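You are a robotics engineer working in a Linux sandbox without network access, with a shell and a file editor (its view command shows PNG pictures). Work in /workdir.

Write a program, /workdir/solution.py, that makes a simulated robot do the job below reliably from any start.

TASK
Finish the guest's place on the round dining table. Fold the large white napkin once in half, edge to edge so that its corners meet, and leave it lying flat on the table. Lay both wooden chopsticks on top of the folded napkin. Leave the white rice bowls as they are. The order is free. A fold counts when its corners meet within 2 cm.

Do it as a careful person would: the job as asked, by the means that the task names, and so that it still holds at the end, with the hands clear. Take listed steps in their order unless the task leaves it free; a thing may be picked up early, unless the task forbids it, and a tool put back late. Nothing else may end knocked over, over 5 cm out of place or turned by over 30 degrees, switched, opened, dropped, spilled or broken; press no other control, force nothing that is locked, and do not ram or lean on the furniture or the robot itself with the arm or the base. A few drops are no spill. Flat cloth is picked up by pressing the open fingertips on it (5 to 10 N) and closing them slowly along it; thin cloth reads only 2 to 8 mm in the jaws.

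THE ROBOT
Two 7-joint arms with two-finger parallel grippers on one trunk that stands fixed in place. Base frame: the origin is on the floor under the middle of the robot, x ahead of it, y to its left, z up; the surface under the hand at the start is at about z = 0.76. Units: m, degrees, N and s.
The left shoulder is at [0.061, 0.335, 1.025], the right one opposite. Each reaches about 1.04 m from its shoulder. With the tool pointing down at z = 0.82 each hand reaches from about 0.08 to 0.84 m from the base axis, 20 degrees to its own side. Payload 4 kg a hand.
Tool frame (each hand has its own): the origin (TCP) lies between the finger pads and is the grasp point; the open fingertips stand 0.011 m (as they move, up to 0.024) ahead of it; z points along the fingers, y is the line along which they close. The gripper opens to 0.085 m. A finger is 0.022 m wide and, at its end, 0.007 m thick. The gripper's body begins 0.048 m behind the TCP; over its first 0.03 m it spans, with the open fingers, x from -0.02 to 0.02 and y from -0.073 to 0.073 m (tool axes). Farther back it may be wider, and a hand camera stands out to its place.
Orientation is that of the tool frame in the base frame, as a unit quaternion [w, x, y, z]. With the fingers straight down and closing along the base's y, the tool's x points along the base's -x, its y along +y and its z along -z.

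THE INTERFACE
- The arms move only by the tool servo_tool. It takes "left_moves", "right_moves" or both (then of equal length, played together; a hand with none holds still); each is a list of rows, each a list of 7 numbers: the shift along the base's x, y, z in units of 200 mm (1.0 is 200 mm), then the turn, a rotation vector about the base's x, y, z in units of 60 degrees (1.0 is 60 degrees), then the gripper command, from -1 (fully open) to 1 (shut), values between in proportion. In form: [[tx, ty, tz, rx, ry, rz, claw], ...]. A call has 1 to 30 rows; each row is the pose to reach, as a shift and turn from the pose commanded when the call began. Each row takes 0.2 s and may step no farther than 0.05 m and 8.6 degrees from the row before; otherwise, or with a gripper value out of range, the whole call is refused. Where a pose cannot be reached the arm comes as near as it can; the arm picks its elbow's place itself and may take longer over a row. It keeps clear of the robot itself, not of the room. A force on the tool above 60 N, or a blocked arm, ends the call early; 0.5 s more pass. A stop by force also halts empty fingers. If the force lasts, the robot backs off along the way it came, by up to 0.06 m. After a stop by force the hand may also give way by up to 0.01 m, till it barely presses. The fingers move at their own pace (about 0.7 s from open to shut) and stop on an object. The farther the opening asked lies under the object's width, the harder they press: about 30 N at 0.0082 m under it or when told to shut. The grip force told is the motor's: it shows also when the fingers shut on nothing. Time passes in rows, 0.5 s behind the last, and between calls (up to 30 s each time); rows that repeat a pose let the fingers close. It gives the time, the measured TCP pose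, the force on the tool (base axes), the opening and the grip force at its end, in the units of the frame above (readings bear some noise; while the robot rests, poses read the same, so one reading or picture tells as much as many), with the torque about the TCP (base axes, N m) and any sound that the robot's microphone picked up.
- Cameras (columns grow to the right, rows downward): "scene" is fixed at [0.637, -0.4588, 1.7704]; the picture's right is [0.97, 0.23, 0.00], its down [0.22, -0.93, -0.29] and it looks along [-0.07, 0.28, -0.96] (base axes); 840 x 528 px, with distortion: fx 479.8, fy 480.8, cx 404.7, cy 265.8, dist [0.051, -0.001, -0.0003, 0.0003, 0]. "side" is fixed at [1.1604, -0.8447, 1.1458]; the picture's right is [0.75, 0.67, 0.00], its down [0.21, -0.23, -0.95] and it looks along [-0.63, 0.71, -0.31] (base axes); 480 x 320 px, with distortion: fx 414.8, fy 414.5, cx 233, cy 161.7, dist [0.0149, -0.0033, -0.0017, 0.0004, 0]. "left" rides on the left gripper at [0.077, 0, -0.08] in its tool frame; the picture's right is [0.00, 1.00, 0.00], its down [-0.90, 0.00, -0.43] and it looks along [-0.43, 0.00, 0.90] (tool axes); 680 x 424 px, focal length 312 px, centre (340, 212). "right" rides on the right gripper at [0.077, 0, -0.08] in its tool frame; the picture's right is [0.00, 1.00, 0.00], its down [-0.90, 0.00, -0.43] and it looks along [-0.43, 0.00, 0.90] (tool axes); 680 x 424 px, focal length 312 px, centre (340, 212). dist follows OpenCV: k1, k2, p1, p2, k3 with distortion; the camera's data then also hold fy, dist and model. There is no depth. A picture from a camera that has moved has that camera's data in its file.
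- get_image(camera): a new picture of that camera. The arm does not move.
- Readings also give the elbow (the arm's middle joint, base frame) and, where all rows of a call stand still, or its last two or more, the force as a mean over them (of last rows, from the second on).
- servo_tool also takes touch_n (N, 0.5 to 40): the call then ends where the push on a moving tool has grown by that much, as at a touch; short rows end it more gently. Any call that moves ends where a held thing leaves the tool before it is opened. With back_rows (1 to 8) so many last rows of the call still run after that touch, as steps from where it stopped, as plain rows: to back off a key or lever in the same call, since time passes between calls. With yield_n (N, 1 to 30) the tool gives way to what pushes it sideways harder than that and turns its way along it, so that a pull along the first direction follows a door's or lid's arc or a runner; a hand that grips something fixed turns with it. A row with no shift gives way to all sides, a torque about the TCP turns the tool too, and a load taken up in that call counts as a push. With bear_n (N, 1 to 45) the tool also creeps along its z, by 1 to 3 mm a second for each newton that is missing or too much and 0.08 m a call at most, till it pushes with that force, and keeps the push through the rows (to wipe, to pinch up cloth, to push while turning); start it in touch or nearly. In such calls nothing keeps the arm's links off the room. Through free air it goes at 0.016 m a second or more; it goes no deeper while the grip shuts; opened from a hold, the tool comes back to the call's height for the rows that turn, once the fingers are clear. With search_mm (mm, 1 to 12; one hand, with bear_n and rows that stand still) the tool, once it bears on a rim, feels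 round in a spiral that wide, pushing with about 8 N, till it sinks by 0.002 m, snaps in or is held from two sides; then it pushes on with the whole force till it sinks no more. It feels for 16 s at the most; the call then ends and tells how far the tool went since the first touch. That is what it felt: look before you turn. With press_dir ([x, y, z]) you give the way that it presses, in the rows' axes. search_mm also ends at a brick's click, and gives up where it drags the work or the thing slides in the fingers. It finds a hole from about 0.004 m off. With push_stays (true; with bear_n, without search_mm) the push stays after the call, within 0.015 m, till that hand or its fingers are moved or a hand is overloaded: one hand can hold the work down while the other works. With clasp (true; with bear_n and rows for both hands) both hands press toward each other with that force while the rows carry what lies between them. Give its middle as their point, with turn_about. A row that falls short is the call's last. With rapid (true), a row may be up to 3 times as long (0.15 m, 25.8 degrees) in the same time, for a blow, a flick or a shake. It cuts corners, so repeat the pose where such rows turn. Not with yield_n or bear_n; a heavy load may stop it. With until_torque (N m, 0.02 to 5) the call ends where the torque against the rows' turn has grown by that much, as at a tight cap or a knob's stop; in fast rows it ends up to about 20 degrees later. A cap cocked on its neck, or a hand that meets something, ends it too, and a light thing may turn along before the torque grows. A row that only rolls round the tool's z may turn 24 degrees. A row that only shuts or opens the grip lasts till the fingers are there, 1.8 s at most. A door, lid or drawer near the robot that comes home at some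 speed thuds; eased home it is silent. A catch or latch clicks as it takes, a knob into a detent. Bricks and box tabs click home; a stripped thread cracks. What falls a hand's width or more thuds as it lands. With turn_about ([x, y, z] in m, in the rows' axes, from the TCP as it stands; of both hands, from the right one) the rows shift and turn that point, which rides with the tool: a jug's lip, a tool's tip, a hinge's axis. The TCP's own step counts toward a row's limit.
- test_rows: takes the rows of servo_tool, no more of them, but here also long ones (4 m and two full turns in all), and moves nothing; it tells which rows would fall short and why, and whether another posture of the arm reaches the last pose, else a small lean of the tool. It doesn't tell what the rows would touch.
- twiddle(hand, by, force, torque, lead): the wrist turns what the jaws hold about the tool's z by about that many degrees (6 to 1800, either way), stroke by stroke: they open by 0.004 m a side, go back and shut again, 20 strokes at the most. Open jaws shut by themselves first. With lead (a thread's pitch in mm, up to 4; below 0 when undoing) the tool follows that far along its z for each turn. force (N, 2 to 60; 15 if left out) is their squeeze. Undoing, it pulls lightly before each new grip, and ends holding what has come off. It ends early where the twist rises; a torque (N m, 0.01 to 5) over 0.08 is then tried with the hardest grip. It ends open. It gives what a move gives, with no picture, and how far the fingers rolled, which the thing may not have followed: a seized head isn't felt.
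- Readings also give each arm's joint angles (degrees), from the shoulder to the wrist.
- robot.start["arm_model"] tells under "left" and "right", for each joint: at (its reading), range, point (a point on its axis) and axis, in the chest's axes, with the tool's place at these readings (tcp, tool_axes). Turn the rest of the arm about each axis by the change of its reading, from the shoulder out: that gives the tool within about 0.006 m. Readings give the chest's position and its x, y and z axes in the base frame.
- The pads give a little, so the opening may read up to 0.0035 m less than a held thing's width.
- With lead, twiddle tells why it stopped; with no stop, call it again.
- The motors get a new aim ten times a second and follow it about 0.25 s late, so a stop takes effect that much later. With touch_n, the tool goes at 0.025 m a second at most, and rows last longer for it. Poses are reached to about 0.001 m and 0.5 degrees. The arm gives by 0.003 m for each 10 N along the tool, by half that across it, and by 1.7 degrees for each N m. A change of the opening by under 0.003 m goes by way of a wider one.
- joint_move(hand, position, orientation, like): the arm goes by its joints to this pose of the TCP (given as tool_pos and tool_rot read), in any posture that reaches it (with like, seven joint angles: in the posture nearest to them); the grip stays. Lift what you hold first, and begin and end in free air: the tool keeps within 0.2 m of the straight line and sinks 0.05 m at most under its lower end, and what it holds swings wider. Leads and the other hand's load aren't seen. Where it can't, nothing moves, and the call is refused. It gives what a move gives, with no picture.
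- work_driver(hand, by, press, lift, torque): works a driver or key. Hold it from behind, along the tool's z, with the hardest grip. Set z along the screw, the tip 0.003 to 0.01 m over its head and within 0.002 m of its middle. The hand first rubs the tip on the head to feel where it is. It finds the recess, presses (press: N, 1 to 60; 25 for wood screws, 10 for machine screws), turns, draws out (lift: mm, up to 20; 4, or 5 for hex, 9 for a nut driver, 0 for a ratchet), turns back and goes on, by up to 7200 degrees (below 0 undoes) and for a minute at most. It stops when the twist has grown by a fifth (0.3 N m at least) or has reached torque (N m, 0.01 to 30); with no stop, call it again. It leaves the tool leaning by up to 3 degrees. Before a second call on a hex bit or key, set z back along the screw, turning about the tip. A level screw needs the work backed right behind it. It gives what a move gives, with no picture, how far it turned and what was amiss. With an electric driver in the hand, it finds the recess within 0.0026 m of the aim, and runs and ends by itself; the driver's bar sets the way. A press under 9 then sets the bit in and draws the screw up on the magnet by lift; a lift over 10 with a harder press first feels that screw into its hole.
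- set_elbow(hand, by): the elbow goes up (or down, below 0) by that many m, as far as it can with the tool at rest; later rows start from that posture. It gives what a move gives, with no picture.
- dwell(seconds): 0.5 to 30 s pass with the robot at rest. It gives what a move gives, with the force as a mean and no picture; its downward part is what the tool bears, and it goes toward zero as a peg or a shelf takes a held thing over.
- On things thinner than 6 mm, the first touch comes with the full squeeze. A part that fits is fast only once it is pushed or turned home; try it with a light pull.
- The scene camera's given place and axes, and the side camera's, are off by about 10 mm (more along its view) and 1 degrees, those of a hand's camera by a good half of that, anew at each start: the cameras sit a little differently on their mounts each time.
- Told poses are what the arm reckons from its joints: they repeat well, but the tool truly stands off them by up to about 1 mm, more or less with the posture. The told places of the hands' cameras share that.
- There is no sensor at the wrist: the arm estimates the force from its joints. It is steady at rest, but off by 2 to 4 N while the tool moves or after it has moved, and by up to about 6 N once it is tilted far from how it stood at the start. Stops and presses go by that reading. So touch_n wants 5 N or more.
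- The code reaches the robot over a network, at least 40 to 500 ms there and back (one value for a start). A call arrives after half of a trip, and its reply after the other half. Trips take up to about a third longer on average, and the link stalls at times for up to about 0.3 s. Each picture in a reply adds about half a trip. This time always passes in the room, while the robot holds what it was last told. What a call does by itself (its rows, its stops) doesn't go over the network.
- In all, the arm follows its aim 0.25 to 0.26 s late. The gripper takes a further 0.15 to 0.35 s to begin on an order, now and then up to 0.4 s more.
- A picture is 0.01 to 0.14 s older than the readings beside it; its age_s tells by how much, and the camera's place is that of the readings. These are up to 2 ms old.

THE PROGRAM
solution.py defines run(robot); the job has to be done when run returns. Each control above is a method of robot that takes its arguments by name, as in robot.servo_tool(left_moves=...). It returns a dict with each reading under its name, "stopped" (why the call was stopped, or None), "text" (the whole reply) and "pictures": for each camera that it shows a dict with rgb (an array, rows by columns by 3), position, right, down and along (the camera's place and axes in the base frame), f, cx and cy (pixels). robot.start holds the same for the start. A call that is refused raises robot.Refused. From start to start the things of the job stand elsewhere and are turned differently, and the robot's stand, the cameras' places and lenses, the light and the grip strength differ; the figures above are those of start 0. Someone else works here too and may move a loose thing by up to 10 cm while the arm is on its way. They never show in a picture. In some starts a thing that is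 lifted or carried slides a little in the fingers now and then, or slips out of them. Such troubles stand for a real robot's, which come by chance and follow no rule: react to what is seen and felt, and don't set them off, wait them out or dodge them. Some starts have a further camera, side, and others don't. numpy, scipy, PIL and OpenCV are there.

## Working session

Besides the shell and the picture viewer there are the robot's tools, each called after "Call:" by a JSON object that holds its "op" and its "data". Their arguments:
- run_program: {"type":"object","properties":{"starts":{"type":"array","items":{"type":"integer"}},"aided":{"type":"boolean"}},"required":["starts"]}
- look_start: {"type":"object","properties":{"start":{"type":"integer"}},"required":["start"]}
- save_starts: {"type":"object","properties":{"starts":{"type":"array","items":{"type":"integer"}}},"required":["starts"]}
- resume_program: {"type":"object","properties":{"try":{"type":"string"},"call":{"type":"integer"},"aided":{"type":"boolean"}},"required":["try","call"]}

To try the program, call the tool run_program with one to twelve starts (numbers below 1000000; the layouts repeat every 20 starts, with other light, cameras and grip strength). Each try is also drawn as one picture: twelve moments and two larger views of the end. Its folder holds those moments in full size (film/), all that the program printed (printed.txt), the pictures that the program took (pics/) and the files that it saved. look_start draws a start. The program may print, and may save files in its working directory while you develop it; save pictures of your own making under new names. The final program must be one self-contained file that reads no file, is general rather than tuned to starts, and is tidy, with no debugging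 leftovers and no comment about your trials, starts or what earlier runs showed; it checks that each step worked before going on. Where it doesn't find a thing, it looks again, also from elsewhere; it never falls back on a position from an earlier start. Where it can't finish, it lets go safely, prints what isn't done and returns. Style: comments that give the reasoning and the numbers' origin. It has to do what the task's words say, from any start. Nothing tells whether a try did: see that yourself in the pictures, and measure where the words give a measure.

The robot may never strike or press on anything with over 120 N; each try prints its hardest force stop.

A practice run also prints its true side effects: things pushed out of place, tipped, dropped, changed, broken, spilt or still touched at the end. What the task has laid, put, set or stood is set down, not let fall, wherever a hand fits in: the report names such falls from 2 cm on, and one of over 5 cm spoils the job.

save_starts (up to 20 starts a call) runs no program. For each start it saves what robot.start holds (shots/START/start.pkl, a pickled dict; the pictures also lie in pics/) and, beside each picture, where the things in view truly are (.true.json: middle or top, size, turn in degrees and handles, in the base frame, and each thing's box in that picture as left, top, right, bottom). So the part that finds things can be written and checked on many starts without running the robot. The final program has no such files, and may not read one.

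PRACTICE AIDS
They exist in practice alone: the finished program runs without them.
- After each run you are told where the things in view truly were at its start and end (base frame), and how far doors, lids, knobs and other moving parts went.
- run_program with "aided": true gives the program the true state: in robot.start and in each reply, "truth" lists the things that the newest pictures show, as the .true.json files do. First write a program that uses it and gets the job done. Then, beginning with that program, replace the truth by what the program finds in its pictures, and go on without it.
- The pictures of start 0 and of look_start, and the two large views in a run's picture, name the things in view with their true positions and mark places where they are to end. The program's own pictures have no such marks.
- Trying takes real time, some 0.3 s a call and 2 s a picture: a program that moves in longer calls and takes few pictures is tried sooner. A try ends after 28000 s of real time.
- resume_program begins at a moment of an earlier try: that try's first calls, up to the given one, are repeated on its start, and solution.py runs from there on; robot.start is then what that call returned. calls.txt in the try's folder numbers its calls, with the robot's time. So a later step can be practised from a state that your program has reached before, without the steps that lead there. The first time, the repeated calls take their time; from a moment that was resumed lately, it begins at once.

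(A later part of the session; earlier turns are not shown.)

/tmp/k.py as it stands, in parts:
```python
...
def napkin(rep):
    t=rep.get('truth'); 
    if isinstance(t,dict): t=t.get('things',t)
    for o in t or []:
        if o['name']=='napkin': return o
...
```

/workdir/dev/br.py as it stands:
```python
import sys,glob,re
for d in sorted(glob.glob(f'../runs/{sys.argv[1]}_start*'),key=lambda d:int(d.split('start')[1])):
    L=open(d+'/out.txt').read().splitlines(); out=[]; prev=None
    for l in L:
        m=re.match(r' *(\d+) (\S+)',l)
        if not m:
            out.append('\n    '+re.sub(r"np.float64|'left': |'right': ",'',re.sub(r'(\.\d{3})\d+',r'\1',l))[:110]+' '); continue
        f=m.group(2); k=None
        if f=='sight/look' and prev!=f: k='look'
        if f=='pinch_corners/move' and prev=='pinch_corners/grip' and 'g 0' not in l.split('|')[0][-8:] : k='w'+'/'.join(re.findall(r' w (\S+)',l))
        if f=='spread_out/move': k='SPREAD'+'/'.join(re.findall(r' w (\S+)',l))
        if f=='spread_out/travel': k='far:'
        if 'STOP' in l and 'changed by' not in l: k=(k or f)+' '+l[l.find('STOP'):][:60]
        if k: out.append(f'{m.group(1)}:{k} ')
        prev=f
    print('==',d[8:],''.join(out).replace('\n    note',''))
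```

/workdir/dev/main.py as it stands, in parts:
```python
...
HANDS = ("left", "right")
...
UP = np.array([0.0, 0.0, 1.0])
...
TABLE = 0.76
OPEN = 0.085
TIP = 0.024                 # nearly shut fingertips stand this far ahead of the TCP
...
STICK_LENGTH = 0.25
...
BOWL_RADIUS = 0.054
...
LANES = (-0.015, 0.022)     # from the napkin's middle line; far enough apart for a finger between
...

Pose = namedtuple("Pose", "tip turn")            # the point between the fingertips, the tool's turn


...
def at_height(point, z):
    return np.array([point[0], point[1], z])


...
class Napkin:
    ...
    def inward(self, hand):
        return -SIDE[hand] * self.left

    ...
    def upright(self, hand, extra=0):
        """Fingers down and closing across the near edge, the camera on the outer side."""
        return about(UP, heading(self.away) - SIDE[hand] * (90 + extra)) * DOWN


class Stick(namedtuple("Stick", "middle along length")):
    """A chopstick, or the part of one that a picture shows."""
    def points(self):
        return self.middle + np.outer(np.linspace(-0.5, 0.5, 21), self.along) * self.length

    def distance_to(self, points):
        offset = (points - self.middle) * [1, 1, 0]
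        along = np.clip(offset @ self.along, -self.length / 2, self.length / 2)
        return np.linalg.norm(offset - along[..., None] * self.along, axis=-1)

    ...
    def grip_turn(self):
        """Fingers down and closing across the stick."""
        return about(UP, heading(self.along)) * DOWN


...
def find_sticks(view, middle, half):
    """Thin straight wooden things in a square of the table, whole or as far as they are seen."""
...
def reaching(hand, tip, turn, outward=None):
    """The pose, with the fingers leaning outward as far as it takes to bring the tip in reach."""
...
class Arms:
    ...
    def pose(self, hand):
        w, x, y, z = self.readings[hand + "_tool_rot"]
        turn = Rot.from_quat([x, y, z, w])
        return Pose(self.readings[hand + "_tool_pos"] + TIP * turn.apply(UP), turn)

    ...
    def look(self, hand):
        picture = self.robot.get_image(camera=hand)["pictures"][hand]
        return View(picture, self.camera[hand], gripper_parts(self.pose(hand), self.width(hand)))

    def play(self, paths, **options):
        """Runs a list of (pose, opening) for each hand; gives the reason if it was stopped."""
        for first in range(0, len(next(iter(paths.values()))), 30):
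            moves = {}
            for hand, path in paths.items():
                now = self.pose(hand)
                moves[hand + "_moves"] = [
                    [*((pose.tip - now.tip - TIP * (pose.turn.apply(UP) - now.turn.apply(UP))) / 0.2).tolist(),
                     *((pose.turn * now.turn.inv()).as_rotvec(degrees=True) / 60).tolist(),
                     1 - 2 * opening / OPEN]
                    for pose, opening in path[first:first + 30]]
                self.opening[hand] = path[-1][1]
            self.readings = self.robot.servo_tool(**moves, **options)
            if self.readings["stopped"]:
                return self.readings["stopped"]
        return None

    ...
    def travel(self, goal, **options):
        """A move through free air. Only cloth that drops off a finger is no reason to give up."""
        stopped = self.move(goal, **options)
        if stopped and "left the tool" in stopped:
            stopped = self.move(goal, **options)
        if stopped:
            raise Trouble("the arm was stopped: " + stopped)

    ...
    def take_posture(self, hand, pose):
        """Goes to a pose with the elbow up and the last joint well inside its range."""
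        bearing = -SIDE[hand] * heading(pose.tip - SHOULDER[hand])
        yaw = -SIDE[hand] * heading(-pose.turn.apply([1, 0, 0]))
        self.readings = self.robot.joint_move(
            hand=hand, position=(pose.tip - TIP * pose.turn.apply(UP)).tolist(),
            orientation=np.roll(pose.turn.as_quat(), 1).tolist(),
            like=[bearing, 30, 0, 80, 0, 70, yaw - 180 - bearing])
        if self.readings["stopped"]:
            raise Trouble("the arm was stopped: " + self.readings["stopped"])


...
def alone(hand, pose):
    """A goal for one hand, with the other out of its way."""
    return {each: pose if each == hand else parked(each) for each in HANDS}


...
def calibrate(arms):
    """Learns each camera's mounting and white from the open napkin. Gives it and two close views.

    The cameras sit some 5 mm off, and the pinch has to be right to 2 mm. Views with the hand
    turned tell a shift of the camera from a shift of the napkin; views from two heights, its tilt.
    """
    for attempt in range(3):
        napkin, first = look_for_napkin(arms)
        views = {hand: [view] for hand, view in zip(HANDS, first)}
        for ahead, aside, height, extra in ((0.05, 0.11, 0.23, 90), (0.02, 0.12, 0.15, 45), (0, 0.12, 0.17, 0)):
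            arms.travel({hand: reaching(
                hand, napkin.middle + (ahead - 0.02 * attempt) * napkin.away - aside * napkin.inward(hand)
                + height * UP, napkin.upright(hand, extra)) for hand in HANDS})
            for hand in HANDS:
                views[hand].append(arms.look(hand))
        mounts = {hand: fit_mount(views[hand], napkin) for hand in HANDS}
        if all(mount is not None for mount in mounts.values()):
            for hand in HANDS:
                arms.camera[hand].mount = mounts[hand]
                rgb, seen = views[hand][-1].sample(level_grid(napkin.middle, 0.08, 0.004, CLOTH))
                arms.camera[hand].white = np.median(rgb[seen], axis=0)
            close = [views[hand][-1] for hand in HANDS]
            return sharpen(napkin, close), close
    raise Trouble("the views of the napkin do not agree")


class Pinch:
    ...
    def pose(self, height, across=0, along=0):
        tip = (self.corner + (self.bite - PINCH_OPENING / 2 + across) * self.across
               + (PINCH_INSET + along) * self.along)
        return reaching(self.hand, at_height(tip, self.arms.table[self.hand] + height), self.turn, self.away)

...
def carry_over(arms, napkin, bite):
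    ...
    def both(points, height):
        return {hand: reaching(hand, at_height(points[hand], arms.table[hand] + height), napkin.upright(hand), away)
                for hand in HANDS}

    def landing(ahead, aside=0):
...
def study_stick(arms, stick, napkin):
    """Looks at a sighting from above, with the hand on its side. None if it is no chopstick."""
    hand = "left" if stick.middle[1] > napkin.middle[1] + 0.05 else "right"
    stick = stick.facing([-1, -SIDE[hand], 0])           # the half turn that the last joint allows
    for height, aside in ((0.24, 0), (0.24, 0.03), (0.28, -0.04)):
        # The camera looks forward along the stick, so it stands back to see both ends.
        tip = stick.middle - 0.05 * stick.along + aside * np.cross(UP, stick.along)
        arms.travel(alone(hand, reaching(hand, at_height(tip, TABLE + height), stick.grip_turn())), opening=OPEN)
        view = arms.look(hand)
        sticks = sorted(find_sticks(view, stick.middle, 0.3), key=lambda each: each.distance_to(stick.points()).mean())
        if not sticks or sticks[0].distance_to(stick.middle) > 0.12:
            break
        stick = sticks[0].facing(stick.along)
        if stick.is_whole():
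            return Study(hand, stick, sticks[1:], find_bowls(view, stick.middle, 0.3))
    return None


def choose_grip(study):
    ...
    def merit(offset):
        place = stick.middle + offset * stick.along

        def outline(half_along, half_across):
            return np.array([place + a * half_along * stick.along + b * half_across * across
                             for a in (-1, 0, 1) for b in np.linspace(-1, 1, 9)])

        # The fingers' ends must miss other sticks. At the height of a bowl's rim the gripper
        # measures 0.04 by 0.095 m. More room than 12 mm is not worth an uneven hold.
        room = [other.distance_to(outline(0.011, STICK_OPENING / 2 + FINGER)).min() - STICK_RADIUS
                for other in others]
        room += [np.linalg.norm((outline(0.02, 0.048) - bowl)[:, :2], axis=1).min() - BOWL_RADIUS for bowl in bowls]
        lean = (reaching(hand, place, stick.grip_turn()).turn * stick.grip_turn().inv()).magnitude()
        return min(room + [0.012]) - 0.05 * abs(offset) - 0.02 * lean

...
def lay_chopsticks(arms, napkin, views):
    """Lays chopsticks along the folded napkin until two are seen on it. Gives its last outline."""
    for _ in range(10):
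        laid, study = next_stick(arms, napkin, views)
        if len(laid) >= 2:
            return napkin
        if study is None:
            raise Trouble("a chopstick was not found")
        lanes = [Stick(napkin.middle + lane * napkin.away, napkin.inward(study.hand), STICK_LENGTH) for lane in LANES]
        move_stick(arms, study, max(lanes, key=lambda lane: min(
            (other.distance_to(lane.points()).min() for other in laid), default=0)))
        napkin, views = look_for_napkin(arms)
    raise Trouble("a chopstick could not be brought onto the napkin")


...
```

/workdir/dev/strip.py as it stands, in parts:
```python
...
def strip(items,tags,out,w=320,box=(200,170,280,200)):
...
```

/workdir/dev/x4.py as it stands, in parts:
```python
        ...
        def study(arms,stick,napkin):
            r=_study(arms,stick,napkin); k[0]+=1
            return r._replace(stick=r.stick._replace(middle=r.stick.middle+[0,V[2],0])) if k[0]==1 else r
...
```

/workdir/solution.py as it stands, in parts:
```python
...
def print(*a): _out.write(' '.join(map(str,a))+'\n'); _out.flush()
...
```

Call:
{"op": "run_program", "data": {"starts": [0,1,2,3,4,5,6,7,8,10,11,12], "aided": true}}

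```text
start 0: the program ran to its end; ended at 192 s after 102 calls; force stops 0; side effects: none; picture: runs/018_start0/film.png
truly, at the start (base frame, m): napkin middle [0.695, -0.024, 0.76], its own corners [[0.858, 0.09, 0.761], [0.581, 0.131, 0.763], [0.536, -0.138, 0.761], [0.815, -0.18, 0.761]], 96% lying open; dining table top [0.72, -0.1, 0.76], turned 180.0 degrees; chopstick middle [0.538, -0.482, 0.763], turned 104.0 degrees; chopstick middle [0.704, -0.211, 0.763], turned 8.0 degrees; rice bowl middle [0.64, -0.56, 0.789], turned 180.0 degrees
truly, at the end (base frame, m): napkin middle [0.701, -0.051, 0.763], its own corners [[0.803, 0.072, 0.761], [0.803, 0.069, 0.761], [0.742, -0.194, 0.766], [0.733, -0.197, 0.761]], 51% lying open; dining table top [0.72, -0.1, 0.76], turned 180.0 degrees; chopstick middle [0.538, -0.482, 0.763], turned 104.0 degrees; chopstick middle [0.708, -0.2, 0.763], turned -1.0 degrees

start 1: the program ran to its end; ended at 210 s after 85 calls; force stops 0; side effects: none; picture: runs/018_start1/film.png
truly, at the start (base frame, m): napkin middle [0.645, 0.026, 0.76], its own corners [[0.808, 0.14, 0.761], [0.531, 0.181, 0.763], [0.486, -0.088, 0.761], [0.765, -0.13, 0.761]], 96% lying open; dining table top [0.67, -0.05, 0.76], turned 180.0 degrees; chopstick middle [0.654, -0.211, 0.763], turned -2.0 degrees; chopstick middle [0.603, -0.285, 0.763], turned 171.0 degrees; rice bowl middle [0.59, -0.401, 0.789], turned 180.0 degrees
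truly, at the end (base frame, m): napkin middle [0.675, 0.012, 0.762], its own corners [[0.75, 0.151, 0.762], [0.759, 0.147, 0.762], [0.743, -0.13, 0.767], [0.72, -0.128, 0.761]], 53% lying open; dining table top [0.67, -0.05, 0.76], turned 180.0 degrees; chopstick middle [0.654, -0.211, 0.763], turned -2.0 degrees; chopstick middle [0.603, -0.285, 0.763], turned 171.0 degrees; rice bowl middle [0.59, -0.401, 0.789], turned 180.0 degrees

start 2: the program ran to its end; ended at 165 s after 79 calls; force stops 0; side effects: none; picture: runs/018_start2/film.png
truly, at the start (base frame, m): napkin middle [0.645, 0.026, 0.76], its own corners [[0.808, 0.14, 0.761], [0.531, 0.181, 0.763], [0.486, -0.088, 0.761], [0.765, -0.13, 0.761]], 96% lying open; dining table top [0.67, -0.05, 0.76], turned 180.0 degrees; chopstick middle [0.574, -0.255, 0.763], turned 176.0 degrees; chopstick middle [0.557, -0.208, 0.763], turned -171.0 degrees; rice bowl middle [0.743, -0.43, 0.789], turned 180.0 degrees
truly, at the end (base frame, m): napkin middle [0.655, 0.019, 0.762], its own corners [[0.757, 0.144, 0.761], [0.747, 0.143, 0.766], [0.698, -0.126, 0.769], [0.701, -0.124, 0.762]], 50% lying open; dining table top [0.67, -0.05, 0.76], turned 180.0 degrees; chopstick middle [0.574, -0.255, 0.763], turned 176.0 degrees; chopstick middle [0.557, -0.208, 0.763], turned -171.0 degrees

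start 3: the program ran to its end; ended at 172 s after 79 calls; force stops 0; side effects: none; picture: runs/018_start3/film.png
truly, at the start (base frame, m): napkin middle [0.645, -0.024, 0.76], its own corners [[0.808, 0.09, 0.761], [0.531, 0.131, 0.763], [0.486, -0.138, 0.761], [0.765, -0.18, 0.761]], 96% lying open; dining table top [0.67, -0.1, 0.76], turned 180.0 degrees; chopstick middle [0.509, -0.355, 0.763], turned 174.0 degrees; chopstick middle [0.587, -0.303, 0.763], turned -178.0 degrees; rice bowl middle [0.59, -0.641, 0.789], turned 180.0 degrees
truly, at the end (base frame, m): napkin middle [0.664, -0.028, 0.763], its own corners [[0.755, 0.101, 0.761], [0.753, 0.097, 0.766], [0.721, -0.167, 0.77], [0.715, -0.171, 0.761]], 50% lying open; dining table top [0.67, -0.1, 0.76], turned 180.0 degrees; chopstick middle [0.509, -0.355, 0.763], turned 174.0 degrees; chopstick middle [0.587, -0.303, 0.763], turned -178.0 degrees

start 4: the program ran to its end; ended at 135 s after 74 calls; force stops 0; side effects: none; picture: runs/018_start4/film.png
truly, at the start (base frame, m): napkin middle [0.695, -0.024, 0.76], its own corners [[0.858, 0.09, 0.761], [0.581, 0.131, 0.763], [0.536, -0.138, 0.761], [0.815, -0.18, 0.761]], 96% lying open; dining table top [0.72, -0.1, 0.76], turned 180.0 degrees; chopstick middle [0.55, -0.254, 0.763], turned 165.0 degrees; chopstick middle [0.665, -0.382, 0.763], turned -7.0 degrees; rice bowl middle [0.606, -0.48, 0.789], turned 180.0 degrees
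truly, at the end (base frame, m): napkin middle [0.713, -0.028, 0.762], its own corners [[0.801, 0.104, 0.761], [0.798, 0.104, 0.763], [0.77, -0.167, 0.771], [0.763, -0.171, 0.761]], 52% lying open; dining table top [0.72, -0.1, 0.76], turned 180.0 degrees; chopstick middle [0.55, -0.254, 0.763], turned 165.0 degrees; chopstick middle [0.665, -0.382, 0.763], turned -7.0 degrees

start 5: the program ran to its end; ended at 216 s after 106 calls; force stops 0; side effects: none; picture: runs/018_start5/film.png
truly, at the start (base frame, m): napkin middle [0.645, -0.024, 0.76], its own corners [[0.808, 0.09, 0.761], [0.531, 0.131, 0.763], [0.486, -0.138, 0.761], [0.765, -0.18, 0.761]], 96% lying open; dining table top [0.67, -0.1, 0.76], turned -180.0 degrees; chopstick middle [0.534, -0.44, 0.763], turned 175.0 degrees; chopstick middle [0.679, -0.285, 0.763], turned 10.0 degrees; rice bowl middle [0.59, -0.539, 0.789], turned -180.0 degrees
truly, at the end (base frame, m): napkin middle [0.657, -0.023, 0.762], its own corners [[0.751, 0.107, 0.761], [0.743, 0.106, 0.767], [0.711, -0.166, 0.769], [0.711, -0.168, 0.762]], 50% lying open; dining table top [0.67, -0.1, 0.76], turned -180.0 degrees; chopstick middle [0.534, -0.44, 0.763], turned 175.0 degrees; chopstick middle [0.679, -0.285, 0.763], turned 10.0 degrees

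start 6: the program ran to its end; ended at 78 s after 40 calls; force stops 0; side effects: none; picture: runs/018_start6/film.png
truly, at the start (base frame, m): napkin middle [0.695, 0.026, 0.76], its own corners [[0.858, 0.14, 0.761], [0.581, 0.181, 0.763], [0.536, -0.088, 0.761], [0.815, -0.13, 0.761]], 96% lying open; dining table top [0.72, -0.05, 0.76], turned 180.0 degrees; chopstick middle [0.573, -0.229, 0.763], turned 9.0 degrees; chopstick middle [0.725, -0.306, 0.763], turned -166.0 degrees; rice bowl middle [0.64, -0.576, 0.789], turned 180.0 degrees
truly, at the end (base frame, m): napkin middle [0.704, 0.02, 0.762], its own corners [[0.794, 0.144, 0.761], [0.798, 0.144, 0.761], [0.748, -0.126, 0.771], [0.749, -0.122, 0.761]], 50% lying open; dining table top [0.72, -0.05, 0.76], turned 180.0 degrees; chopstick middle [0.573, -0.229, 0.763], turned 9.0 degrees; chopstick middle [0.725, -0.306, 0.763], turned -166.0 degrees

start 7: the program ran to its end; ended at 268 s after 194 calls; force stops 0; side effects: none; picture: runs/018_start7/film.png
truly, at the start (base frame, m): napkin middle [0.645, 0.026, 0.76], its own corners [[0.808, 0.14, 0.761], [0.531, 0.181, 0.763], [0.486, -0.088, 0.761], [0.765, -0.13, 0.761]], 96% lying open; dining table top [0.67, -0.05, 0.76], turned -180.0 degrees; chopstick middle [0.727, -0.266, 0.763], turned 72.0 degrees; chopstick middle [0.629, -0.285, 0.763], turned -76.0 degrees; rice bowl middle [0.59, -0.496, 0.789], turned -180.0 degrees
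truly, at the end (base frame, m): napkin middle [0.667, 0.035, 0.762], its own corners [[0.761, 0.158, 0.762], [0.763, 0.163, 0.761], [0.723, -0.109, 0.767], [0.701, -0.111, 0.761]], 53% lying open; dining table top [0.67, -0.05, 0.76], turned -180.0 degrees; chopstick middle [0.727, -0.266, 0.763], turned 72.0 degrees; chopstick middle [0.629, -0.285, 0.763], turned -76.0 degrees

start 8: the program ran to its end; ended at 134 s after 78 calls; force stops 0; side effects: none; picture: runs/018_start8/film.png
truly, at the start (base frame, m): napkin middle [0.645, 0.026, 0.76], its own corners [[0.808, 0.14, 0.761], [0.531, 0.181, 0.763], [0.486, -0.088, 0.761], [0.765, -0.13, 0.761]], 96% lying open; dining table top [0.67, -0.05, 0.76], turned 180.0 degrees; chopstick middle [0.744, -0.425, 0.763], turned 71.0 degrees; chopstick middle [0.573, -0.167, 0.763], turned 11.0 degrees; rice bowl middle [0.59, -0.63, 0.789], turned 180.0 degrees
truly, at the end (base frame, m): napkin middle [0.655, 0.014, 0.762], its own corners [[0.756, 0.14, 0.761], [0.742, 0.141, 0.768], [0.702, -0.129, 0.77], [0.706, -0.132, 0.761]], 50% lying open; dining table top [0.67, -0.05, 0.76], turned 180.0 degrees; chopstick middle [0.744, -0.425, 0.763], turned 71.0 degrees; chopstick middle [0.573, -0.162, 0.763], turned 9.0 degrees

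start 10: the program ran to its end; ended at 140 s after 75 calls; force stops 0; side effects: none; picture: runs/018_start10/film.png
truly, at the start (base frame, m): napkin middle [0.645, 0.026, 0.76], its own corners [[0.808, 0.14, 0.761], [0.531, 0.181, 0.763], [0.486, -0.088, 0.761], [0.765, -0.13, 0.761]], 96% lying open; dining table top [0.67, -0.05, 0.76], turned 180.0 degrees; chopstick middle [0.478, -0.285, 0.763], turned 83.0 degrees; chopstick middle [0.661, -0.298, 0.763], turned 10.0 degrees; rice bowl middle [0.59, -0.587, 0.789], turned 180.0 degrees
truly, at the end (base frame, m): napkin middle [0.653, 0.015, 0.762], its own corners [[0.754, 0.142, 0.761], [0.745, 0.133, 0.766], [0.701, -0.127, 0.768], [0.704, -0.128, 0.762]], 50% lying open; dining table top [0.67, -0.05, 0.76], turned 180.0 degrees; chopstick middle [0.478, -0.285, 0.763], turned 83.0 degrees; chopstick middle [0.661, -0.298, 0.763], turned 10.0 degrees

start 11: the program ran to its end; ended at 115 s after 60 calls; force stops 0; side effects: napkin is still touched; picture: runs/018_start11/film.png
truly, at the start (base frame, m): napkin middle [0.645, 0.026, 0.76], its own corners [[0.808, 0.14, 0.761], [0.531, 0.181, 0.763], [0.486, -0.088, 0.761], [0.765, -0.13, 0.761]], 96% lying open; dining table top [0.67, -0.05, 0.76], turned 180.0 degrees; chopstick middle [0.532, -0.311, 0.763], turned 12.0 degrees; chopstick middle [0.651, -0.216, 0.763], turned 16.0 degrees; rice bowl middle [0.669, -0.43, 0.789], turned 180.0 degrees
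truly, at the end (base frame, m): napkin middle [0.628, -0.109, 0.796], its own corners [[0.731, -0.031, 0.763], [0.638, 0.012, 0.763], [0.597, -0.241, 0.768], [0.615, -0.195, 0.896]], 29% lying open; dining table top [0.67, -0.05, 0.76], turned 180.0 degrees; chopstick middle [0.532, -0.311, 0.763], turned 12.0 degrees; chopstick middle [0.649, -0.214, 0.763], turned 33.0 degrees; rice bowl middle [0.669, -0.43, 0.789], turned 180.0 degrees; wet wipe packet middle [1.062, 0.078, 0.802]

start 12: the program ran to its end; ended at 180 s after 86 calls; force stops 0; side effects: none; picture: runs/018_start12/film.png
truly, at the start (base frame, m): napkin middle [0.645, -0.024, 0.76], its own corners [[0.808, 0.09, 0.761], [0.531, 0.131, 0.763], [0.486, -0.138, 0.761], [0.765, -0.18, 0.761]], 96% lying open; dining table top [0.67, -0.1, 0.76], turned -180.0 degrees; chopstick middle [0.612, -0.334, 0.763], turned 0.0 degrees; chopstick middle [0.597, -0.438, 0.763], turned -33.0 degrees; rice bowl middle [0.59, -0.605, 0.789], turned -180.0 degrees
truly, at the end (base frame, m): napkin middle [0.66, -0.032, 0.762], its own corners [[0.755, 0.096, 0.761], [0.75, 0.096, 0.763], [0.712, -0.175, 0.77], [0.708, -0.175, 0.761]], 51% lying open; dining table top [0.67, -0.1, 0.76], turned -180.0 degrees; chopstick middle [0.612, -0.334, 0.763], turned 0.0 degrees; chopstick middle [0.597, -0.438, 0.763], turned -33.0 degrees
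```

```bash
cd /workdir/dev; python3 br.py 018 | cut -c1-700; tail -22 ../runs/018_start11/out.txt | cut -c1-260
```

```text
== 018_start0  ('left', 0, 2) 16:look 22:w1.3/1.5 32:look 35:look 39:w24.8/24.8 41:w0.0/1.5 44:look 46:look 48:look 52:w24.8 53:pinch_corners/grip STOP stopped in row 3 (left hand): the held thing left the t 55:w2.0 56:SPREAD1.5/1.5 57:SPREAD1.5/1.5 66:look 72:w1.5/0.0 STOP stopped in row 2 (right hand): the held thing left the  75:look 80:w1.5 
    Done: the napkin is folded and both chopsticks lie on it. 
== 018_start1  ('left', 0, 7) 16:look 22:w1.5/1.9 32:look 37:w25.1/25.1 39:w0.0/1.2 42:look 44:look 50:w1.9 51:SPREAD1.9/1.2 52:SPREAD1.9/1.2 61:look 67:w1.9/1.9 
    Done: the napkin is folded and both chopsticks lie on it. 
== 018_start2  ('left', 2, 1) 16:look 22:w1.0/1.8 36:look 42:pinch_corners/grip STOP stopped in row 5 (left hand): the held thing left the t 44:w2.1/1.0 45:SPREAD2.1/1.0 46:SPREAD2.1/1.0 55:look 61:w1.8/2.4 
    Done: the napkin is folded and both chopsticks lie on it. 
== 018_start3  ('right', 0, 2) 16:look 22:w1.6/1.6 32:look 35:look 38:look 42:w24.8/25.2 44:w1.6/1.6 45:SPREAD1.6/1.6 46:SPREAD1.6/1.6 55:look 61:w1.6/1.6 
    Done: the napkin is folded and both chopsticks lie on it. 
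== 018_start4  ('right', 0, 7) 16:look 22:w1.4/2.2 32:look 39:w1.4/1.4 40:SPREAD1.4/1.4 41:SPREAD1.4/1.4 50:look 56:w1.4/1.4 
    Done: the napkin is folded and both chopsticks lie on it. 
== 018_start5  ('right', 2, 1) 16:look 22:w1.2/1.6 36:look 39:look 43:w24.8/25.2 45:w1.6/0.8 46:SPREAD1.6/0.8 47:SPREAD1.6/0.8 59:look 62:look 64:look 68:w24.8/25.2 70:w1.6/1.6 71:SPREAD1.6/1.6 72:SPREAD1.6/1.6 73:SPREAD1.6/1.6 82:look 88:w1.6/1.6 
    Done: the napkin is folded and both chopsticks lie on it. 
== 018_start6  ('left', 4, 0) 16:look 22:w1.4/1.7 
    Done: the napkin is folded and both chopsticks lie on it. 
== 018_start7  ('right', 4, 0) 16:look 22:w0.7/1.6 38:look 41:look 44:look 50:w1.6/1.6 51:SPREAD1.6/1.6 52:SPREAD1.6/1.6 61:look 67:w1.6/1.6 90:look 93:look 95:look 97:look 99:look 108:look 111:look 113:look 115:look 117:look 126:look 129:look 131:look 133:look 135:look 144:look 147:look 149:look 151:look 153:look 162:look 165:look 167:look 169:look 171:look 180:look 183:look 185:look 187:look 189:look 
    Not done: folding the napkin and laying both chopsticks on it (the napkin's corners could not be brought toget 
== 018_start8  ('both', 1, 0) 16:look 22:w1.2/1.6 34:look 37:look 43:w2.0/1.6 44:SPREAD2.0/1.6 45:SPREAD2.0/1.6 54:look 60:w1.6/1.6 
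    Done: the napkin is folded and both chopsticks lie on it. 
== 018_start10  ('both', 0, 3) 16:look 22:w1.2/1.6 31:look 34:look 38:w24.8/24.8 40:w1.6/1.2 41:SPREAD1.6/1.2 42:SPREAD1.6/1.2 51:look 57:w1.2/1.6 
    Done: the napkin is folded and both chopsticks lie on it. 
== 018_start11  ('left', 3, 0) 16:look 22:w1.3/1.7 37:look 40:look 46:w2.1/0.0 49:look 51:look 53:look 55:look 56:travel/move STOP stopped in row 4 (left hand): the arm was blocked; the  
    Not done: folding the napkin and laying both chopsticks on it (the arm was stopped: stopped in row 4 (left han 
== 018_start12  ('right', 1, 0) 16:look 22:w1.6/1.6 35:look 40:w25.2/25.5 42:w2.1/0.0 45:look 51:w2.1 52:SPREAD2.1/2.1 53:SPREAD2.1/2.1 62:look 68:w1.6/1.6 
    Done: the napkin is folded and both chopsticks lie on it. 
 40 sight/look                        left
 41 travel/move                       t 78 l [735.5, 135.2, 803.1] Fz 1 w 24.4 g 0 r [685.0, -126.7, 804.0] Fz -1 w 23.9 g 0 | top 0.784 L [-94   3   4] R [-134    5    5]
 42 pinch_corners/move                t 79 l [734.4, 134.0, 789.2] Fz 1 w 23.9 g 0 r [684.4, -126.2, 789.4] Fz 1 w 23.9 g 0 | top 0.784 L [-94   3   4] R [-134    5    5]
 43 pinch_corners/grip                t 81 l [734.8, 133.8, 785.2] Fz 6 w 24.4 g 1 r [684.7, -126.2, 784.8] Fz 7 w 23.9 g 0 | top 0.784 L [-94   3   4] R [-134    5    5]
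 44 pinch_corners/move                t 82 l [734.1, 124.0, 784.5] Fz 5 w 24.8 g 0 r [686.6, -115.6, 784.7] Fz 6 w 24.4 g 0 | top 0.784 L [-93  -4   4] R [-134   -4    5]
 45 pinch_corners/grip                t 96 l [733.9, 121.8, 785.3] Fz 7 w 2.1 g 27 r [686.6, -114.8, 785.0] Fz 7 w 0.0 g 22 | top 0.784 L [-94 -14   4] R [-126   -4    7]
 46 pinch_corners/move                t 97 l [732.4, 123.5, 790.9] Fz 2 w 2.1 g 27 r [685.5, -115.5, 791.6] Fz 0 w 0.0 g 22 | top 0.784 L [-93 -11  -2] R [-129    2    6]
 47 pinch_corners/grip                t 98 r [685.5, -115.3, 791.5] Fz -0 w 34.9 g 0 | top 0.782 L [-92  -5  -2] R [-129    9    6]
 48 travel/move                       t 99 r [685.4, -122.8, 845.0] Fz -2 w 50.4 g 0
 49 sight/look                        right
 50 travel/move                       t 101 r [691.8, -77.9, 903.6] Fz -1 w 49.6 g 0
 51 sight/look                        right
 52 travel/move                       t 103 r [667.6, -191.0, 897.7] Fz -12 w 54.4 g 11
 53 sight/look                        right
 54 travel/move                       t 105 r [647.3, -137.2, 878.6] Fz -5 w 51.7 g 3
 55 sight/look                        right
 56 travel/move                       t 107 r [636.9, -210.5, 939.2] Fz -4 w 51.2 g 3 STOP stopped in row 4 (left hand): the arm was blocked; the commanded pose 
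Not done: folding the napkin and laying both chopsticks on it (the arm was stopped: stopped in row 4 (left hand): the arm was blocked; the commanded pose is now the measured one).
 57 set_down/move                     t 109 l [696.2, 30.8, 798.1] Fz 4 w 2.1 g 27 STOP stopped in row 1 (left hand): the force on the tool changed by as much
 58 set_down/move                     t 110 l [697.2, 34.8, 794.0] Fz 6 w 2.1 g 27
 59 let_go/grip                       t 113 l [694.2, 27.2, 797.3] Fz 0 w 23.9 g 0
 60 travel/move                       t 115 l [696.8, 42.1, 874.7] Fz 0 w 23.9 g 0 r [635.6, -205.9, 936.2] Fz 0 w 50.8 g 0
```

View /workdir/runs/018_start11/film.png

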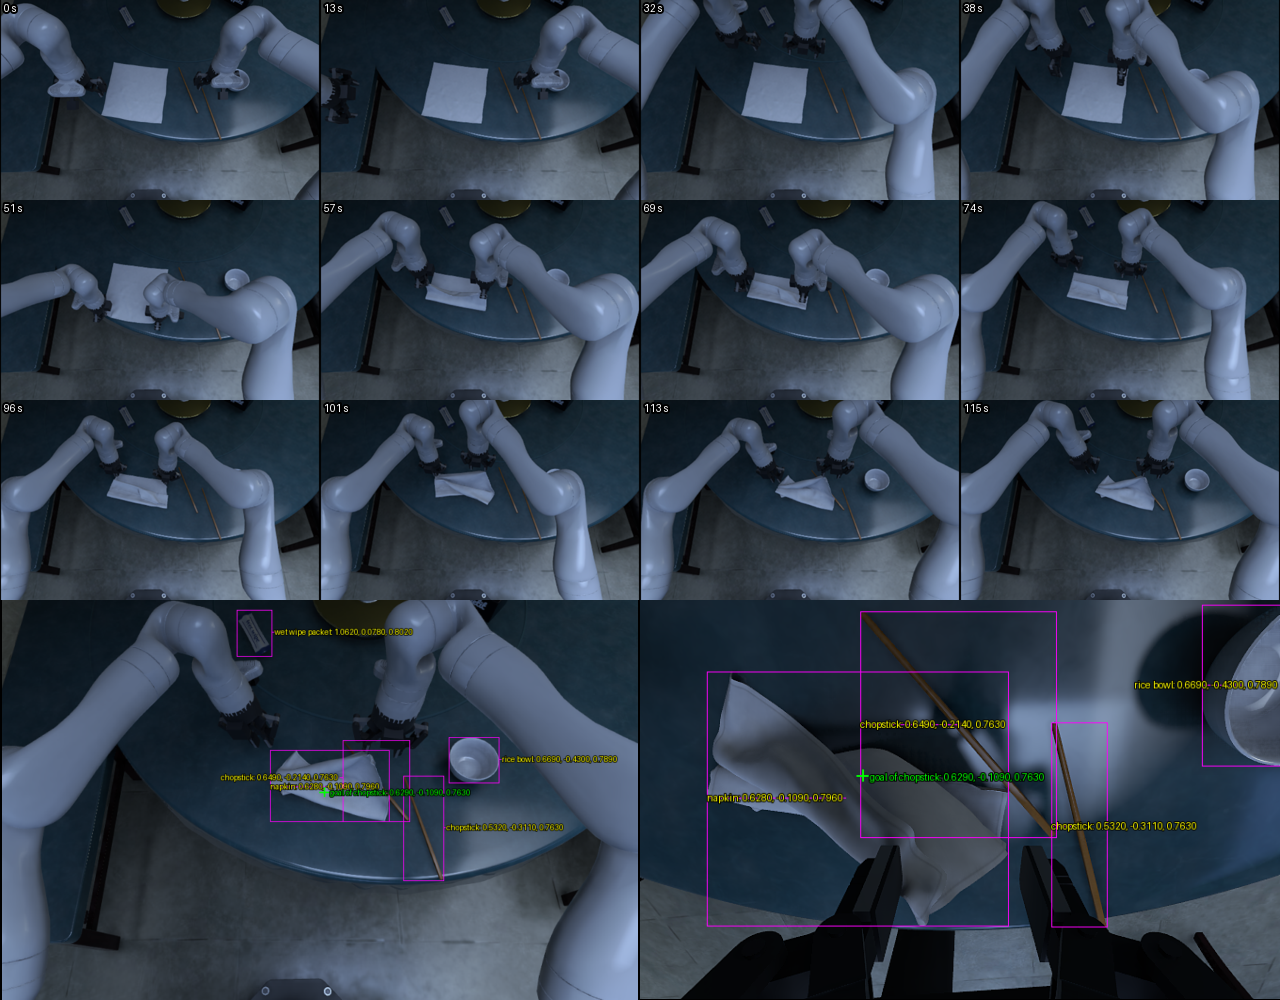

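```bash
cd /workdir/dev; python3 - <<'E'
s=open('main.py').read()
def rep(a,b):
    global s
    assert s.count(a)==1,(s.count(a),a); s=s.replace(a,b)
rep('''                    [*((pose.tip - now.tip - TIP * (pose.turn.apply(UP) - now.turn.apply(UP))) / 0.2).tolist(),
''','''                    [*((pose.tcp() - now.tcp()) / 0.2).tolist(),
''')
rep('''            hand=hand, position=(pose.tip - TIP * pose.turn.apply(UP)).tolist(),
            orientation=np.roll(pose.turn.as_quat(), 1).tolist(),
''','''            hand=hand, position=pose.tcp().tolist(), orientation=np.roll(pose.turn.as_quat(), 1).tolist(),
''')
rep('''Pose = namedtuple("Pose", "tip turn")            # the point between the fingertips, the tool's turn
''','''class Pose(namedtuple("Pose", "tip turn")):
    """The point between the fingertips, and the tool's turn."""

    def tcp(self):
        return self.tip - TIP * self.turn.apply(UP)
''')
rep('''        for ahead, aside, height, extra in ((0.05, 0.11, 0.23, 90), (0.02, 0.12, 0.15, 45), (0, 0.12, 0.17, 0)):
            arms.travel({hand: reaching(
                hand, napkin.middle + (ahead - 0.02 * attempt) * napkin.away - aside * napkin.inward(hand)
                + height * UP, napkin.upright(hand, extra)) for hand in HANDS})
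''','''        for ahead, aside, height, extra in ((0.05, 0.11, 0.23, 90), (0.02, 0.12, 0.15, 45),
                                            (0, 0.12, 0.17, 0)):
            between = napkin.middle + (ahead - 0.02 * attempt) * napkin.away + height * UP
            arms.travel({hand: reaching(hand, between - aside * napkin.inward(hand), napkin.upright(hand, extra))
                         for hand in HANDS})
''')
rep('''        return {hand: reaching(hand, at_height(points[hand], arms.table[hand] + height), napkin.upright(hand), away)
                for hand in HANDS}
''','''        return {hand: reaching(hand, at_height(points[hand], arms.table[hand] + height),
                               napkin.upright(hand), away) for hand in HANDS}
''')
rep('''        arms.travel(alone(hand, reaching(hand, at_height(tip, TABLE + height), stick.grip_turn())), opening=OPEN)
        view = arms.look(hand)
        sticks = sorted(find_sticks(view, stick.middle, 0.3), key=lambda each: each.distance_to(stick.points()).mean())
''','''        pose = reaching(hand, at_height(tip, TABLE + height), stick.grip_turn())
        arms.travel(alone(hand, pose), opening=OPEN)
        view = arms.look(hand)
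        sticks = sorted(find_sticks(view, stick.middle, 0.3),
                        key=lambda each: each.distance_to(stick.points()).mean())
''')
rep('''        room += [np.linalg.norm((outline(0.02, 0.048) - bowl)[:, :2], axis=1).min() - BOWL_RADIUS for bowl in bowls]
''','''        room += [np.linalg.norm((outline(0.02, 0.048) - bowl)[:, :2], axis=1).min() - BOWL_RADIUS
                 for bowl in bowls]
''')
rep('''        lanes = [Stick(napkin.middle + lane * napkin.away, napkin.inward(study.hand), STICK_LENGTH) for lane in LANES]
''','''        lanes = [Stick(napkin.middle + lane * napkin.away, napkin.inward(study.hand), STICK_LENGTH)
                 for lane in LANES]
''')
rep('''            arms.travel({hand: reaching(hand, between - aside * napkin.inward(hand), napkin.upright(hand, extra))
                         for hand in HANDS})
''','''            arms.travel({hand: reaching(hand, between - aside * napkin.inward(hand),
                                        napkin.upright(hand, extra)) for hand in HANDS})
''')
open('main.py','w').write(s)
E
awk '{ if (length($0)>110) print FILENAME": "FNR": "length($0) }' main.py; python3 -m pyflakes main.py 2>&1 | head; python3 -c "import main"; grep -n "print(" main.py; cp main.py ../solution.py
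cat > fin.py <<'E'
import sys,glob,os
for d in sorted(glob.glob(f'../runs/{sys.argv[1]}_start*'),key=lambda d:int(d.split('start')[1])):
    print(d[8:],len(open(d+'/calls.txt').read().splitlines()),open(d+'/printed.txt').read()[:200].strip())
E
```

```text
python3.13: No module named pyflakes
925:        print("Done: the napkin is folded and both chopsticks lie on it.")
927:        print(f"Not done: {' and '.join(undone)} ({trouble}).")
931:            print(f"The hands are not clear of the table ({trouble}).")
```

Call:
{"op": "run_program", "data": {"starts": [200,201,202,203,204,205,206,207,208,209,210,211]}}

```text
start 200: the program ran to its end; ended at 149 s after 74 calls; force stops 0; side effects: none; picture: runs/019_start200/film.png
truly, at the start (base frame, m): napkin middle [0.695, -0.024, 0.76], its own corners [[0.858, 0.09, 0.761], [0.581, 0.131, 0.763], [0.536, -0.138, 0.761], [0.815, -0.18, 0.761]], 96% lying open; dining table top [0.72, -0.1, 0.76], turned 180.0 degrees; chopstick middle [0.538, -0.482, 0.763], turned 104.0 degrees; chopstick middle [0.704, -0.211, 0.763], turned 8.0 degrees; rice bowl middle [0.64, -0.56, 0.789], turned 180.0 degrees
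truly, at the end (base frame, m): napkin middle [0.703, -0.028, 0.762], its own corners [[0.792, 0.097, 0.761], [0.799, 0.095, 0.761], [0.749, -0.176, 0.768], [0.747, -0.17, 0.761]], 50% lying open; dining table top [0.72, -0.1, 0.76], turned 180.0 degrees; chopstick middle [0.729, -0.036, 0.765], turned 80.0 degrees; chopstick middle [0.692, -0.027, 0.765], turned -100.0 degrees
Done: the napkin is folded and both chopsticks lie on it.

start 201: the program ran to its end; ended at 137 s after 74 calls; force stops 0; side effects: none; picture: runs/019_start201/film.png
truly, at the start (base frame, m): napkin middle [0.645, 0.026, 0.76], its own corners [[0.808, 0.14, 0.761], [0.531, 0.181, 0.763], [0.486, -0.088, 0.761], [0.765, -0.13, 0.761]], 96% lying open; dining table top [0.67, -0.05, 0.76], turned 180.0 degrees; chopstick middle [0.654, -0.211, 0.763], turned -2.0 degrees; chopstick middle [0.603, -0.285, 0.763], turned 171.0 degrees; rice bowl middle [0.59, -0.401, 0.789], turned 180.0 degrees
truly, at the end (base frame, m): napkin middle [0.657, 0.024, 0.762], its own corners [[0.745, 0.147, 0.761], [0.748, 0.15, 0.769], [0.705, -0.121, 0.771], [0.699, -0.119, 0.761]], 51% lying open; dining table top [0.67, -0.05, 0.76], turned 180.0 degrees; chopstick middle [0.645, 0.024, 0.765], turned -100.0 degrees; chopstick middle [0.682, 0.019, 0.765], turned 80.0 degrees; rice bowl middle [0.59, -0.401, 0.789], turned 180.0 degrees
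Done: the napkin is folded and both chopsticks lie on it.

start 202: the program ran to its end; ended at 137 s after 74 calls; force stops 0; side effects: none; picture: runs/019_start202/film.png
truly, at the start (base frame, m): napkin middle [0.645, 0.026, 0.76], its own corners [[0.808, 0.14, 0.761], [0.531, 0.181, 0.763], [0.486, -0.088, 0.761], [0.765, -0.13, 0.761]], 96% lying open; dining table top [0.67, -0.05, 0.76], turned -180.0 degrees; chopstick middle [0.574, -0.255, 0.763], turned 176.0 degrees; chopstick middle [0.557, -0.208, 0.763], turned -171.0 degrees; rice bowl middle [0.743, -0.43, 0.789], turned -180.0 degrees
truly, at the end (base frame, m): napkin middle [0.654, 0.014, 0.762], its own corners [[0.75, 0.137, 0.761], [0.749, 0.138, 0.768], [0.693, -0.133, 0.769], [0.697, -0.13, 0.761]], 49% lying open; dining table top [0.67, -0.05, 0.76], turned -180.0 degrees; chopstick middle [0.676, 0.009, 0.765], turned 78.0 degrees; chopstick middle [0.639, 0.015, 0.765], turned 78.0 degrees
Done: the napkin is folded and both chopsticks lie on it.

start 203: the program ran to its end; ended at 139 s after 77 calls; force stops 0; side effects: none; picture: runs/019_start203/film.png
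truly, at the start (base frame, m): napkin middle [0.645, -0.024, 0.76], its own corners [[0.808, 0.09, 0.761], [0.531, 0.131, 0.763], [0.486, -0.138, 0.761], [0.765, -0.18, 0.761]], 96% lying open; dining table top [0.67, -0.1, 0.76], turned 180.0 degrees; chopstick middle [0.509, -0.355, 0.763], turned 174.0 degrees; chopstick middle [0.587, -0.303, 0.763], turned -178.0 degrees; rice bowl middle [0.59, -0.641, 0.789], turned 180.0 degrees
truly, at the end (base frame, m): napkin middle [0.656, -0.034, 0.762], its own corners [[0.752, 0.088, 0.761], [0.751, 0.088, 0.765], [0.695, -0.182, 0.768], [0.699, -0.178, 0.761]], 49% lying open; dining table top [0.67, -0.1, 0.76], turned 180.0 degrees; chopstick middle [0.677, -0.04, 0.765], turned 78.0 degrees; chopstick middle [0.642, -0.033, 0.765], turned 78.0 degrees
Done: the napkin is folded and both chopsticks lie on it.

start 204: the program ran to its end; ended at 158 s after 74 calls; force stops 0; side effects: none; picture: runs/019_start204/film.png
truly, at the start (base frame, m): napkin middle [0.695, -0.024, 0.76], its own corners [[0.858, 0.09, 0.761], [0.581, 0.131, 0.763], [0.536, -0.138, 0.761], [0.815, -0.18, 0.761]], 96% lying open; dining table top [0.72, -0.1, 0.76], turned 180.0 degrees; chopstick middle [0.55, -0.254, 0.763], turned 165.0 degrees; chopstick middle [0.665, -0.382, 0.763], turned -7.0 degrees; rice bowl middle [0.606, -0.48, 0.789], turned 180.0 degrees
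truly, at the end (base frame, m): napkin middle [0.706, -0.035, 0.762], its own corners [[0.801, 0.088, 0.761], [0.803, 0.088, 0.765], [0.744, -0.182, 0.769], [0.75, -0.178, 0.761]], 49% lying open; dining table top [0.72, -0.1, 0.76], turned 180.0 degrees; chopstick middle [0.693, -0.034, 0.765], turned 77.0 degrees; chopstick middle [0.73, -0.043, 0.765], turned -102.0 degrees
Done: the napkin is folded and both chopsticks lie on it.

start 205: the program ran to its end; ended at 147 s after 75 calls; force stops 0; side effects: none; picture: runs/019_start205/film.png
truly, at the start (base frame, m): napkin middle [0.645, -0.024, 0.76], its own corners [[0.808, 0.09, 0.761], [0.531, 0.131, 0.763], [0.486, -0.138, 0.761], [0.765, -0.18, 0.761]], 96% lying open; dining table top [0.67, -0.1, 0.76], turned 180.0 degrees; chopstick middle [0.534, -0.44, 0.763], turned 175.0 degrees; chopstick middle [0.679, -0.285, 0.763], turned 10.0 degrees; rice bowl middle [0.59, -0.539, 0.789], turned 180.0 degrees
truly, at the end (base frame, m): napkin middle [0.657, -0.027, 0.762], its own corners [[0.744, 0.096, 0.761], [0.751, 0.099, 0.761], [0.705, -0.172, 0.77], [0.699, -0.17, 0.761]], 51% lying open; dining table top [0.67, -0.1, 0.76], turned 180.0 degrees; chopstick middle [0.682, -0.034, 0.765], turned 80.0 degrees; chopstick middle [0.644, -0.027, 0.765], turned -100.0 degrees
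Done: the napkin is folded and both chopsticks lie on it.

start 206: the program ran to its end; ended at 155 s after 75 calls; force stops 0; side effects: none; picture: runs/019_start206/film.png
truly, at the start (base frame, m): napkin middle [0.695, 0.026, 0.76], its own corners [[0.858, 0.14, 0.761], [0.581, 0.181, 0.763], [0.536, -0.088, 0.761], [0.815, -0.13, 0.761]], 96% lying open; dining table top [0.72, -0.05, 0.76], turned 180.0 degrees; chopstick middle [0.573, -0.229, 0.763], turned 9.0 degrees; chopstick middle [0.725, -0.306, 0.763], turned -166.0 degrees; rice bowl middle [0.64, -0.576, 0.789], turned 180.0 degrees
truly, at the end (base frame, m): napkin middle [0.702, 0.014, 0.762], its own corners [[0.799, 0.136, 0.761], [0.797, 0.137, 0.764], [0.736, -0.134, 0.769], [0.746, -0.132, 0.761]], 49% lying open; dining table top [0.72, -0.05, 0.76], turned 180.0 degrees; chopstick middle [0.689, 0.015, 0.765], turned -101.0 degrees; chopstick middle [0.726, 0.008, 0.765], turned 80.0 degrees
Done: the napkin is folded and both chopsticks lie on it.

start 207: the program ran to its end; ended at 120 s after 76 calls; force stops 0; side effects: none; picture: runs/019_start207/film.png
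truly, at the start (base frame, m): napkin middle [0.645, 0.026, 0.76], its own corners [[0.808, 0.14, 0.761], [0.531, 0.181, 0.763], [0.486, -0.088, 0.761], [0.765, -0.13, 0.761]], 96% lying open; dining table top [0.67, -0.05, 0.76], turned 180.0 degrees; chopstick middle [0.727, -0.266, 0.763], turned 72.0 degrees; chopstick middle [0.629, -0.285, 0.763], turned -76.0 degrees; rice bowl middle [0.59, -0.496, 0.789], turned 180.0 degrees
truly, at the end (base frame, m): napkin middle [0.654, 0.015, 0.762], its own corners [[0.749, 0.138, 0.761], [0.746, 0.137, 0.764], [0.692, -0.132, 0.768], [0.699, -0.129, 0.761]], 49% lying open; dining table top [0.67, -0.05, 0.76], turned 180.0 degrees; chopstick middle [0.675, 0.011, 0.765], turned 80.0 degrees; chopstick middle [0.639, 0.015, 0.765], turned -101.0 degrees
Done: the napkin is folded and both chopsticks lie on it.

start 208: the program ran to its end; ended at 129 s after 74 calls; force stops 0; side effects: none; picture: runs/019_start208/film.png
truly, at the start (base frame, m): napkin middle [0.645, 0.026, 0.76], its own corners [[0.808, 0.14, 0.761], [0.531, 0.181, 0.763], [0.486, -0.088, 0.761], [0.765, -0.13, 0.761]], 96% lying open; dining table top [0.67, -0.05, 0.76], turned 180.0 degrees; chopstick middle [0.744, -0.425, 0.763], turned 71.0 degrees; chopstick middle [0.573, -0.167, 0.763], turned 11.0 degrees; rice bowl middle [0.59, -0.63, 0.789], turned 180.0 degrees
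truly, at the end (base frame, m): napkin middle [0.655, 0.016, 0.762], its own corners [[0.75, 0.141, 0.761], [0.749, 0.141, 0.767], [0.693, -0.132, 0.769], [0.698, -0.129, 0.761]], 49% lying open; dining table top [0.67, -0.05, 0.76], turned 180.0 degrees; chopstick middle [0.677, 0.008, 0.765], turned 78.0 degrees; chopstick middle [0.641, 0.017, 0.765], turned -102.0 degrees
Done: the napkin is folded and both chopsticks lie on it.

start 209: the program ran to its end; ended at 129 s after 76 calls; force stops 0; side effects: none; picture: runs/019_start209/film.png
truly, at the start (base frame, m): napkin middle [0.645, -0.024, 0.76], its own corners [[0.808, 0.09, 0.761], [0.531, 0.131, 0.763], [0.486, -0.138, 0.761], [0.765, -0.18, 0.761]], 96% lying open; dining table top [0.67, -0.1, 0.76], turned -180.0 degrees; chopstick middle [0.68, -0.562, 0.763], turned 87.0 degrees; chopstick middle [0.656, -0.273, 0.763], turned -14.0 degrees; rice bowl middle [0.59, -0.597, 0.789], turned -180.0 degrees
truly, at the end (base frame, m): napkin middle [0.653, -0.027, 0.762], its own corners [[0.746, 0.093, 0.761], [0.745, 0.098, 0.768], [0.697, -0.172, 0.769], [0.697, -0.171, 0.761]], 50% lying open; dining table top [0.67, -0.1, 0.76], turned -180.0 degrees; chopstick middle [0.677, -0.031, 0.765], turned 80.0 degrees; chopstick middle [0.641, -0.027, 0.765], turned -100.0 degrees
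Done: the napkin is folded and both chopsticks lie on it.

start 210: the program ran to its end; ended at 134 s after 76 calls; force stops 0; side effects: none; picture: runs/019_start210/film.png
truly, at the start (base frame, m): napkin middle [0.645, 0.026, 0.76], its own corners [[0.808, 0.14, 0.761], [0.531, 0.181, 0.763], [0.486, -0.088, 0.761], [0.765, -0.13, 0.761]], 96% lying open; dining table top [0.67, -0.05, 0.76], turned -180.0 degrees; chopstick middle [0.478, -0.285, 0.763], turned 83.0 degrees; chopstick middle [0.661, -0.298, 0.763], turned 10.0 degrees; rice bowl middle [0.59, -0.587, 0.789], turned -180.0 degrees
truly, at the end (base frame, m): napkin middle [0.655, 0.016, 0.762], its own corners [[0.75, 0.138, 0.761], [0.748, 0.14, 0.764], [0.694, -0.132, 0.769], [0.698, -0.129, 0.761]], 49% lying open; dining table top [0.67, -0.05, 0.76], turned -180.0 degrees; chopstick middle [0.64, 0.018, 0.765], turned 79.0 degrees; chopstick middle [0.675, 0.008, 0.765], turned -101.0 degrees
Done: the napkin is folded and both chopsticks lie on it.

start 211: the program ran to its end; ended at 146 s after 75 calls; force stops 0; side effects: none; picture: runs/019_start211/film.png
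truly, at the start (base frame, m): napkin middle [0.645, 0.026, 0.76], its own corners [[0.808, 0.14, 0.761], [0.531, 0.181, 0.763], [0.486, -0.088, 0.761], [0.765, -0.13, 0.761]], 96% lying open; dining table top [0.67, -0.05, 0.76], turned -180.0 degrees; chopstick middle [0.532, -0.311, 0.763], turned 12.0 degrees; chopstick middle [0.651, -0.216, 0.763], turned 16.0 degrees; rice bowl middle [0.669, -0.43, 0.789], turned -180.0 degrees
truly, at the end (base frame, m): napkin middle [0.654, 0.016, 0.762], its own corners [[0.749, 0.138, 0.761], [0.75, 0.137, 0.763], [0.694, -0.131, 0.769], [0.698, -0.128, 0.761]], 49% lying open; dining table top [0.67, -0.05, 0.76], turned -180.0 degrees; chopstick middle [0.675, 0.009, 0.765], turned -101.0 degrees; chopstick middle [0.64, 0.016, 0.765], turned -101.0 degrees; rice bowl middle [0.669, -0.43, 0.789], turned -180.0 degrees
Done: the napkin is folded and both chopsticks lie on it.
```

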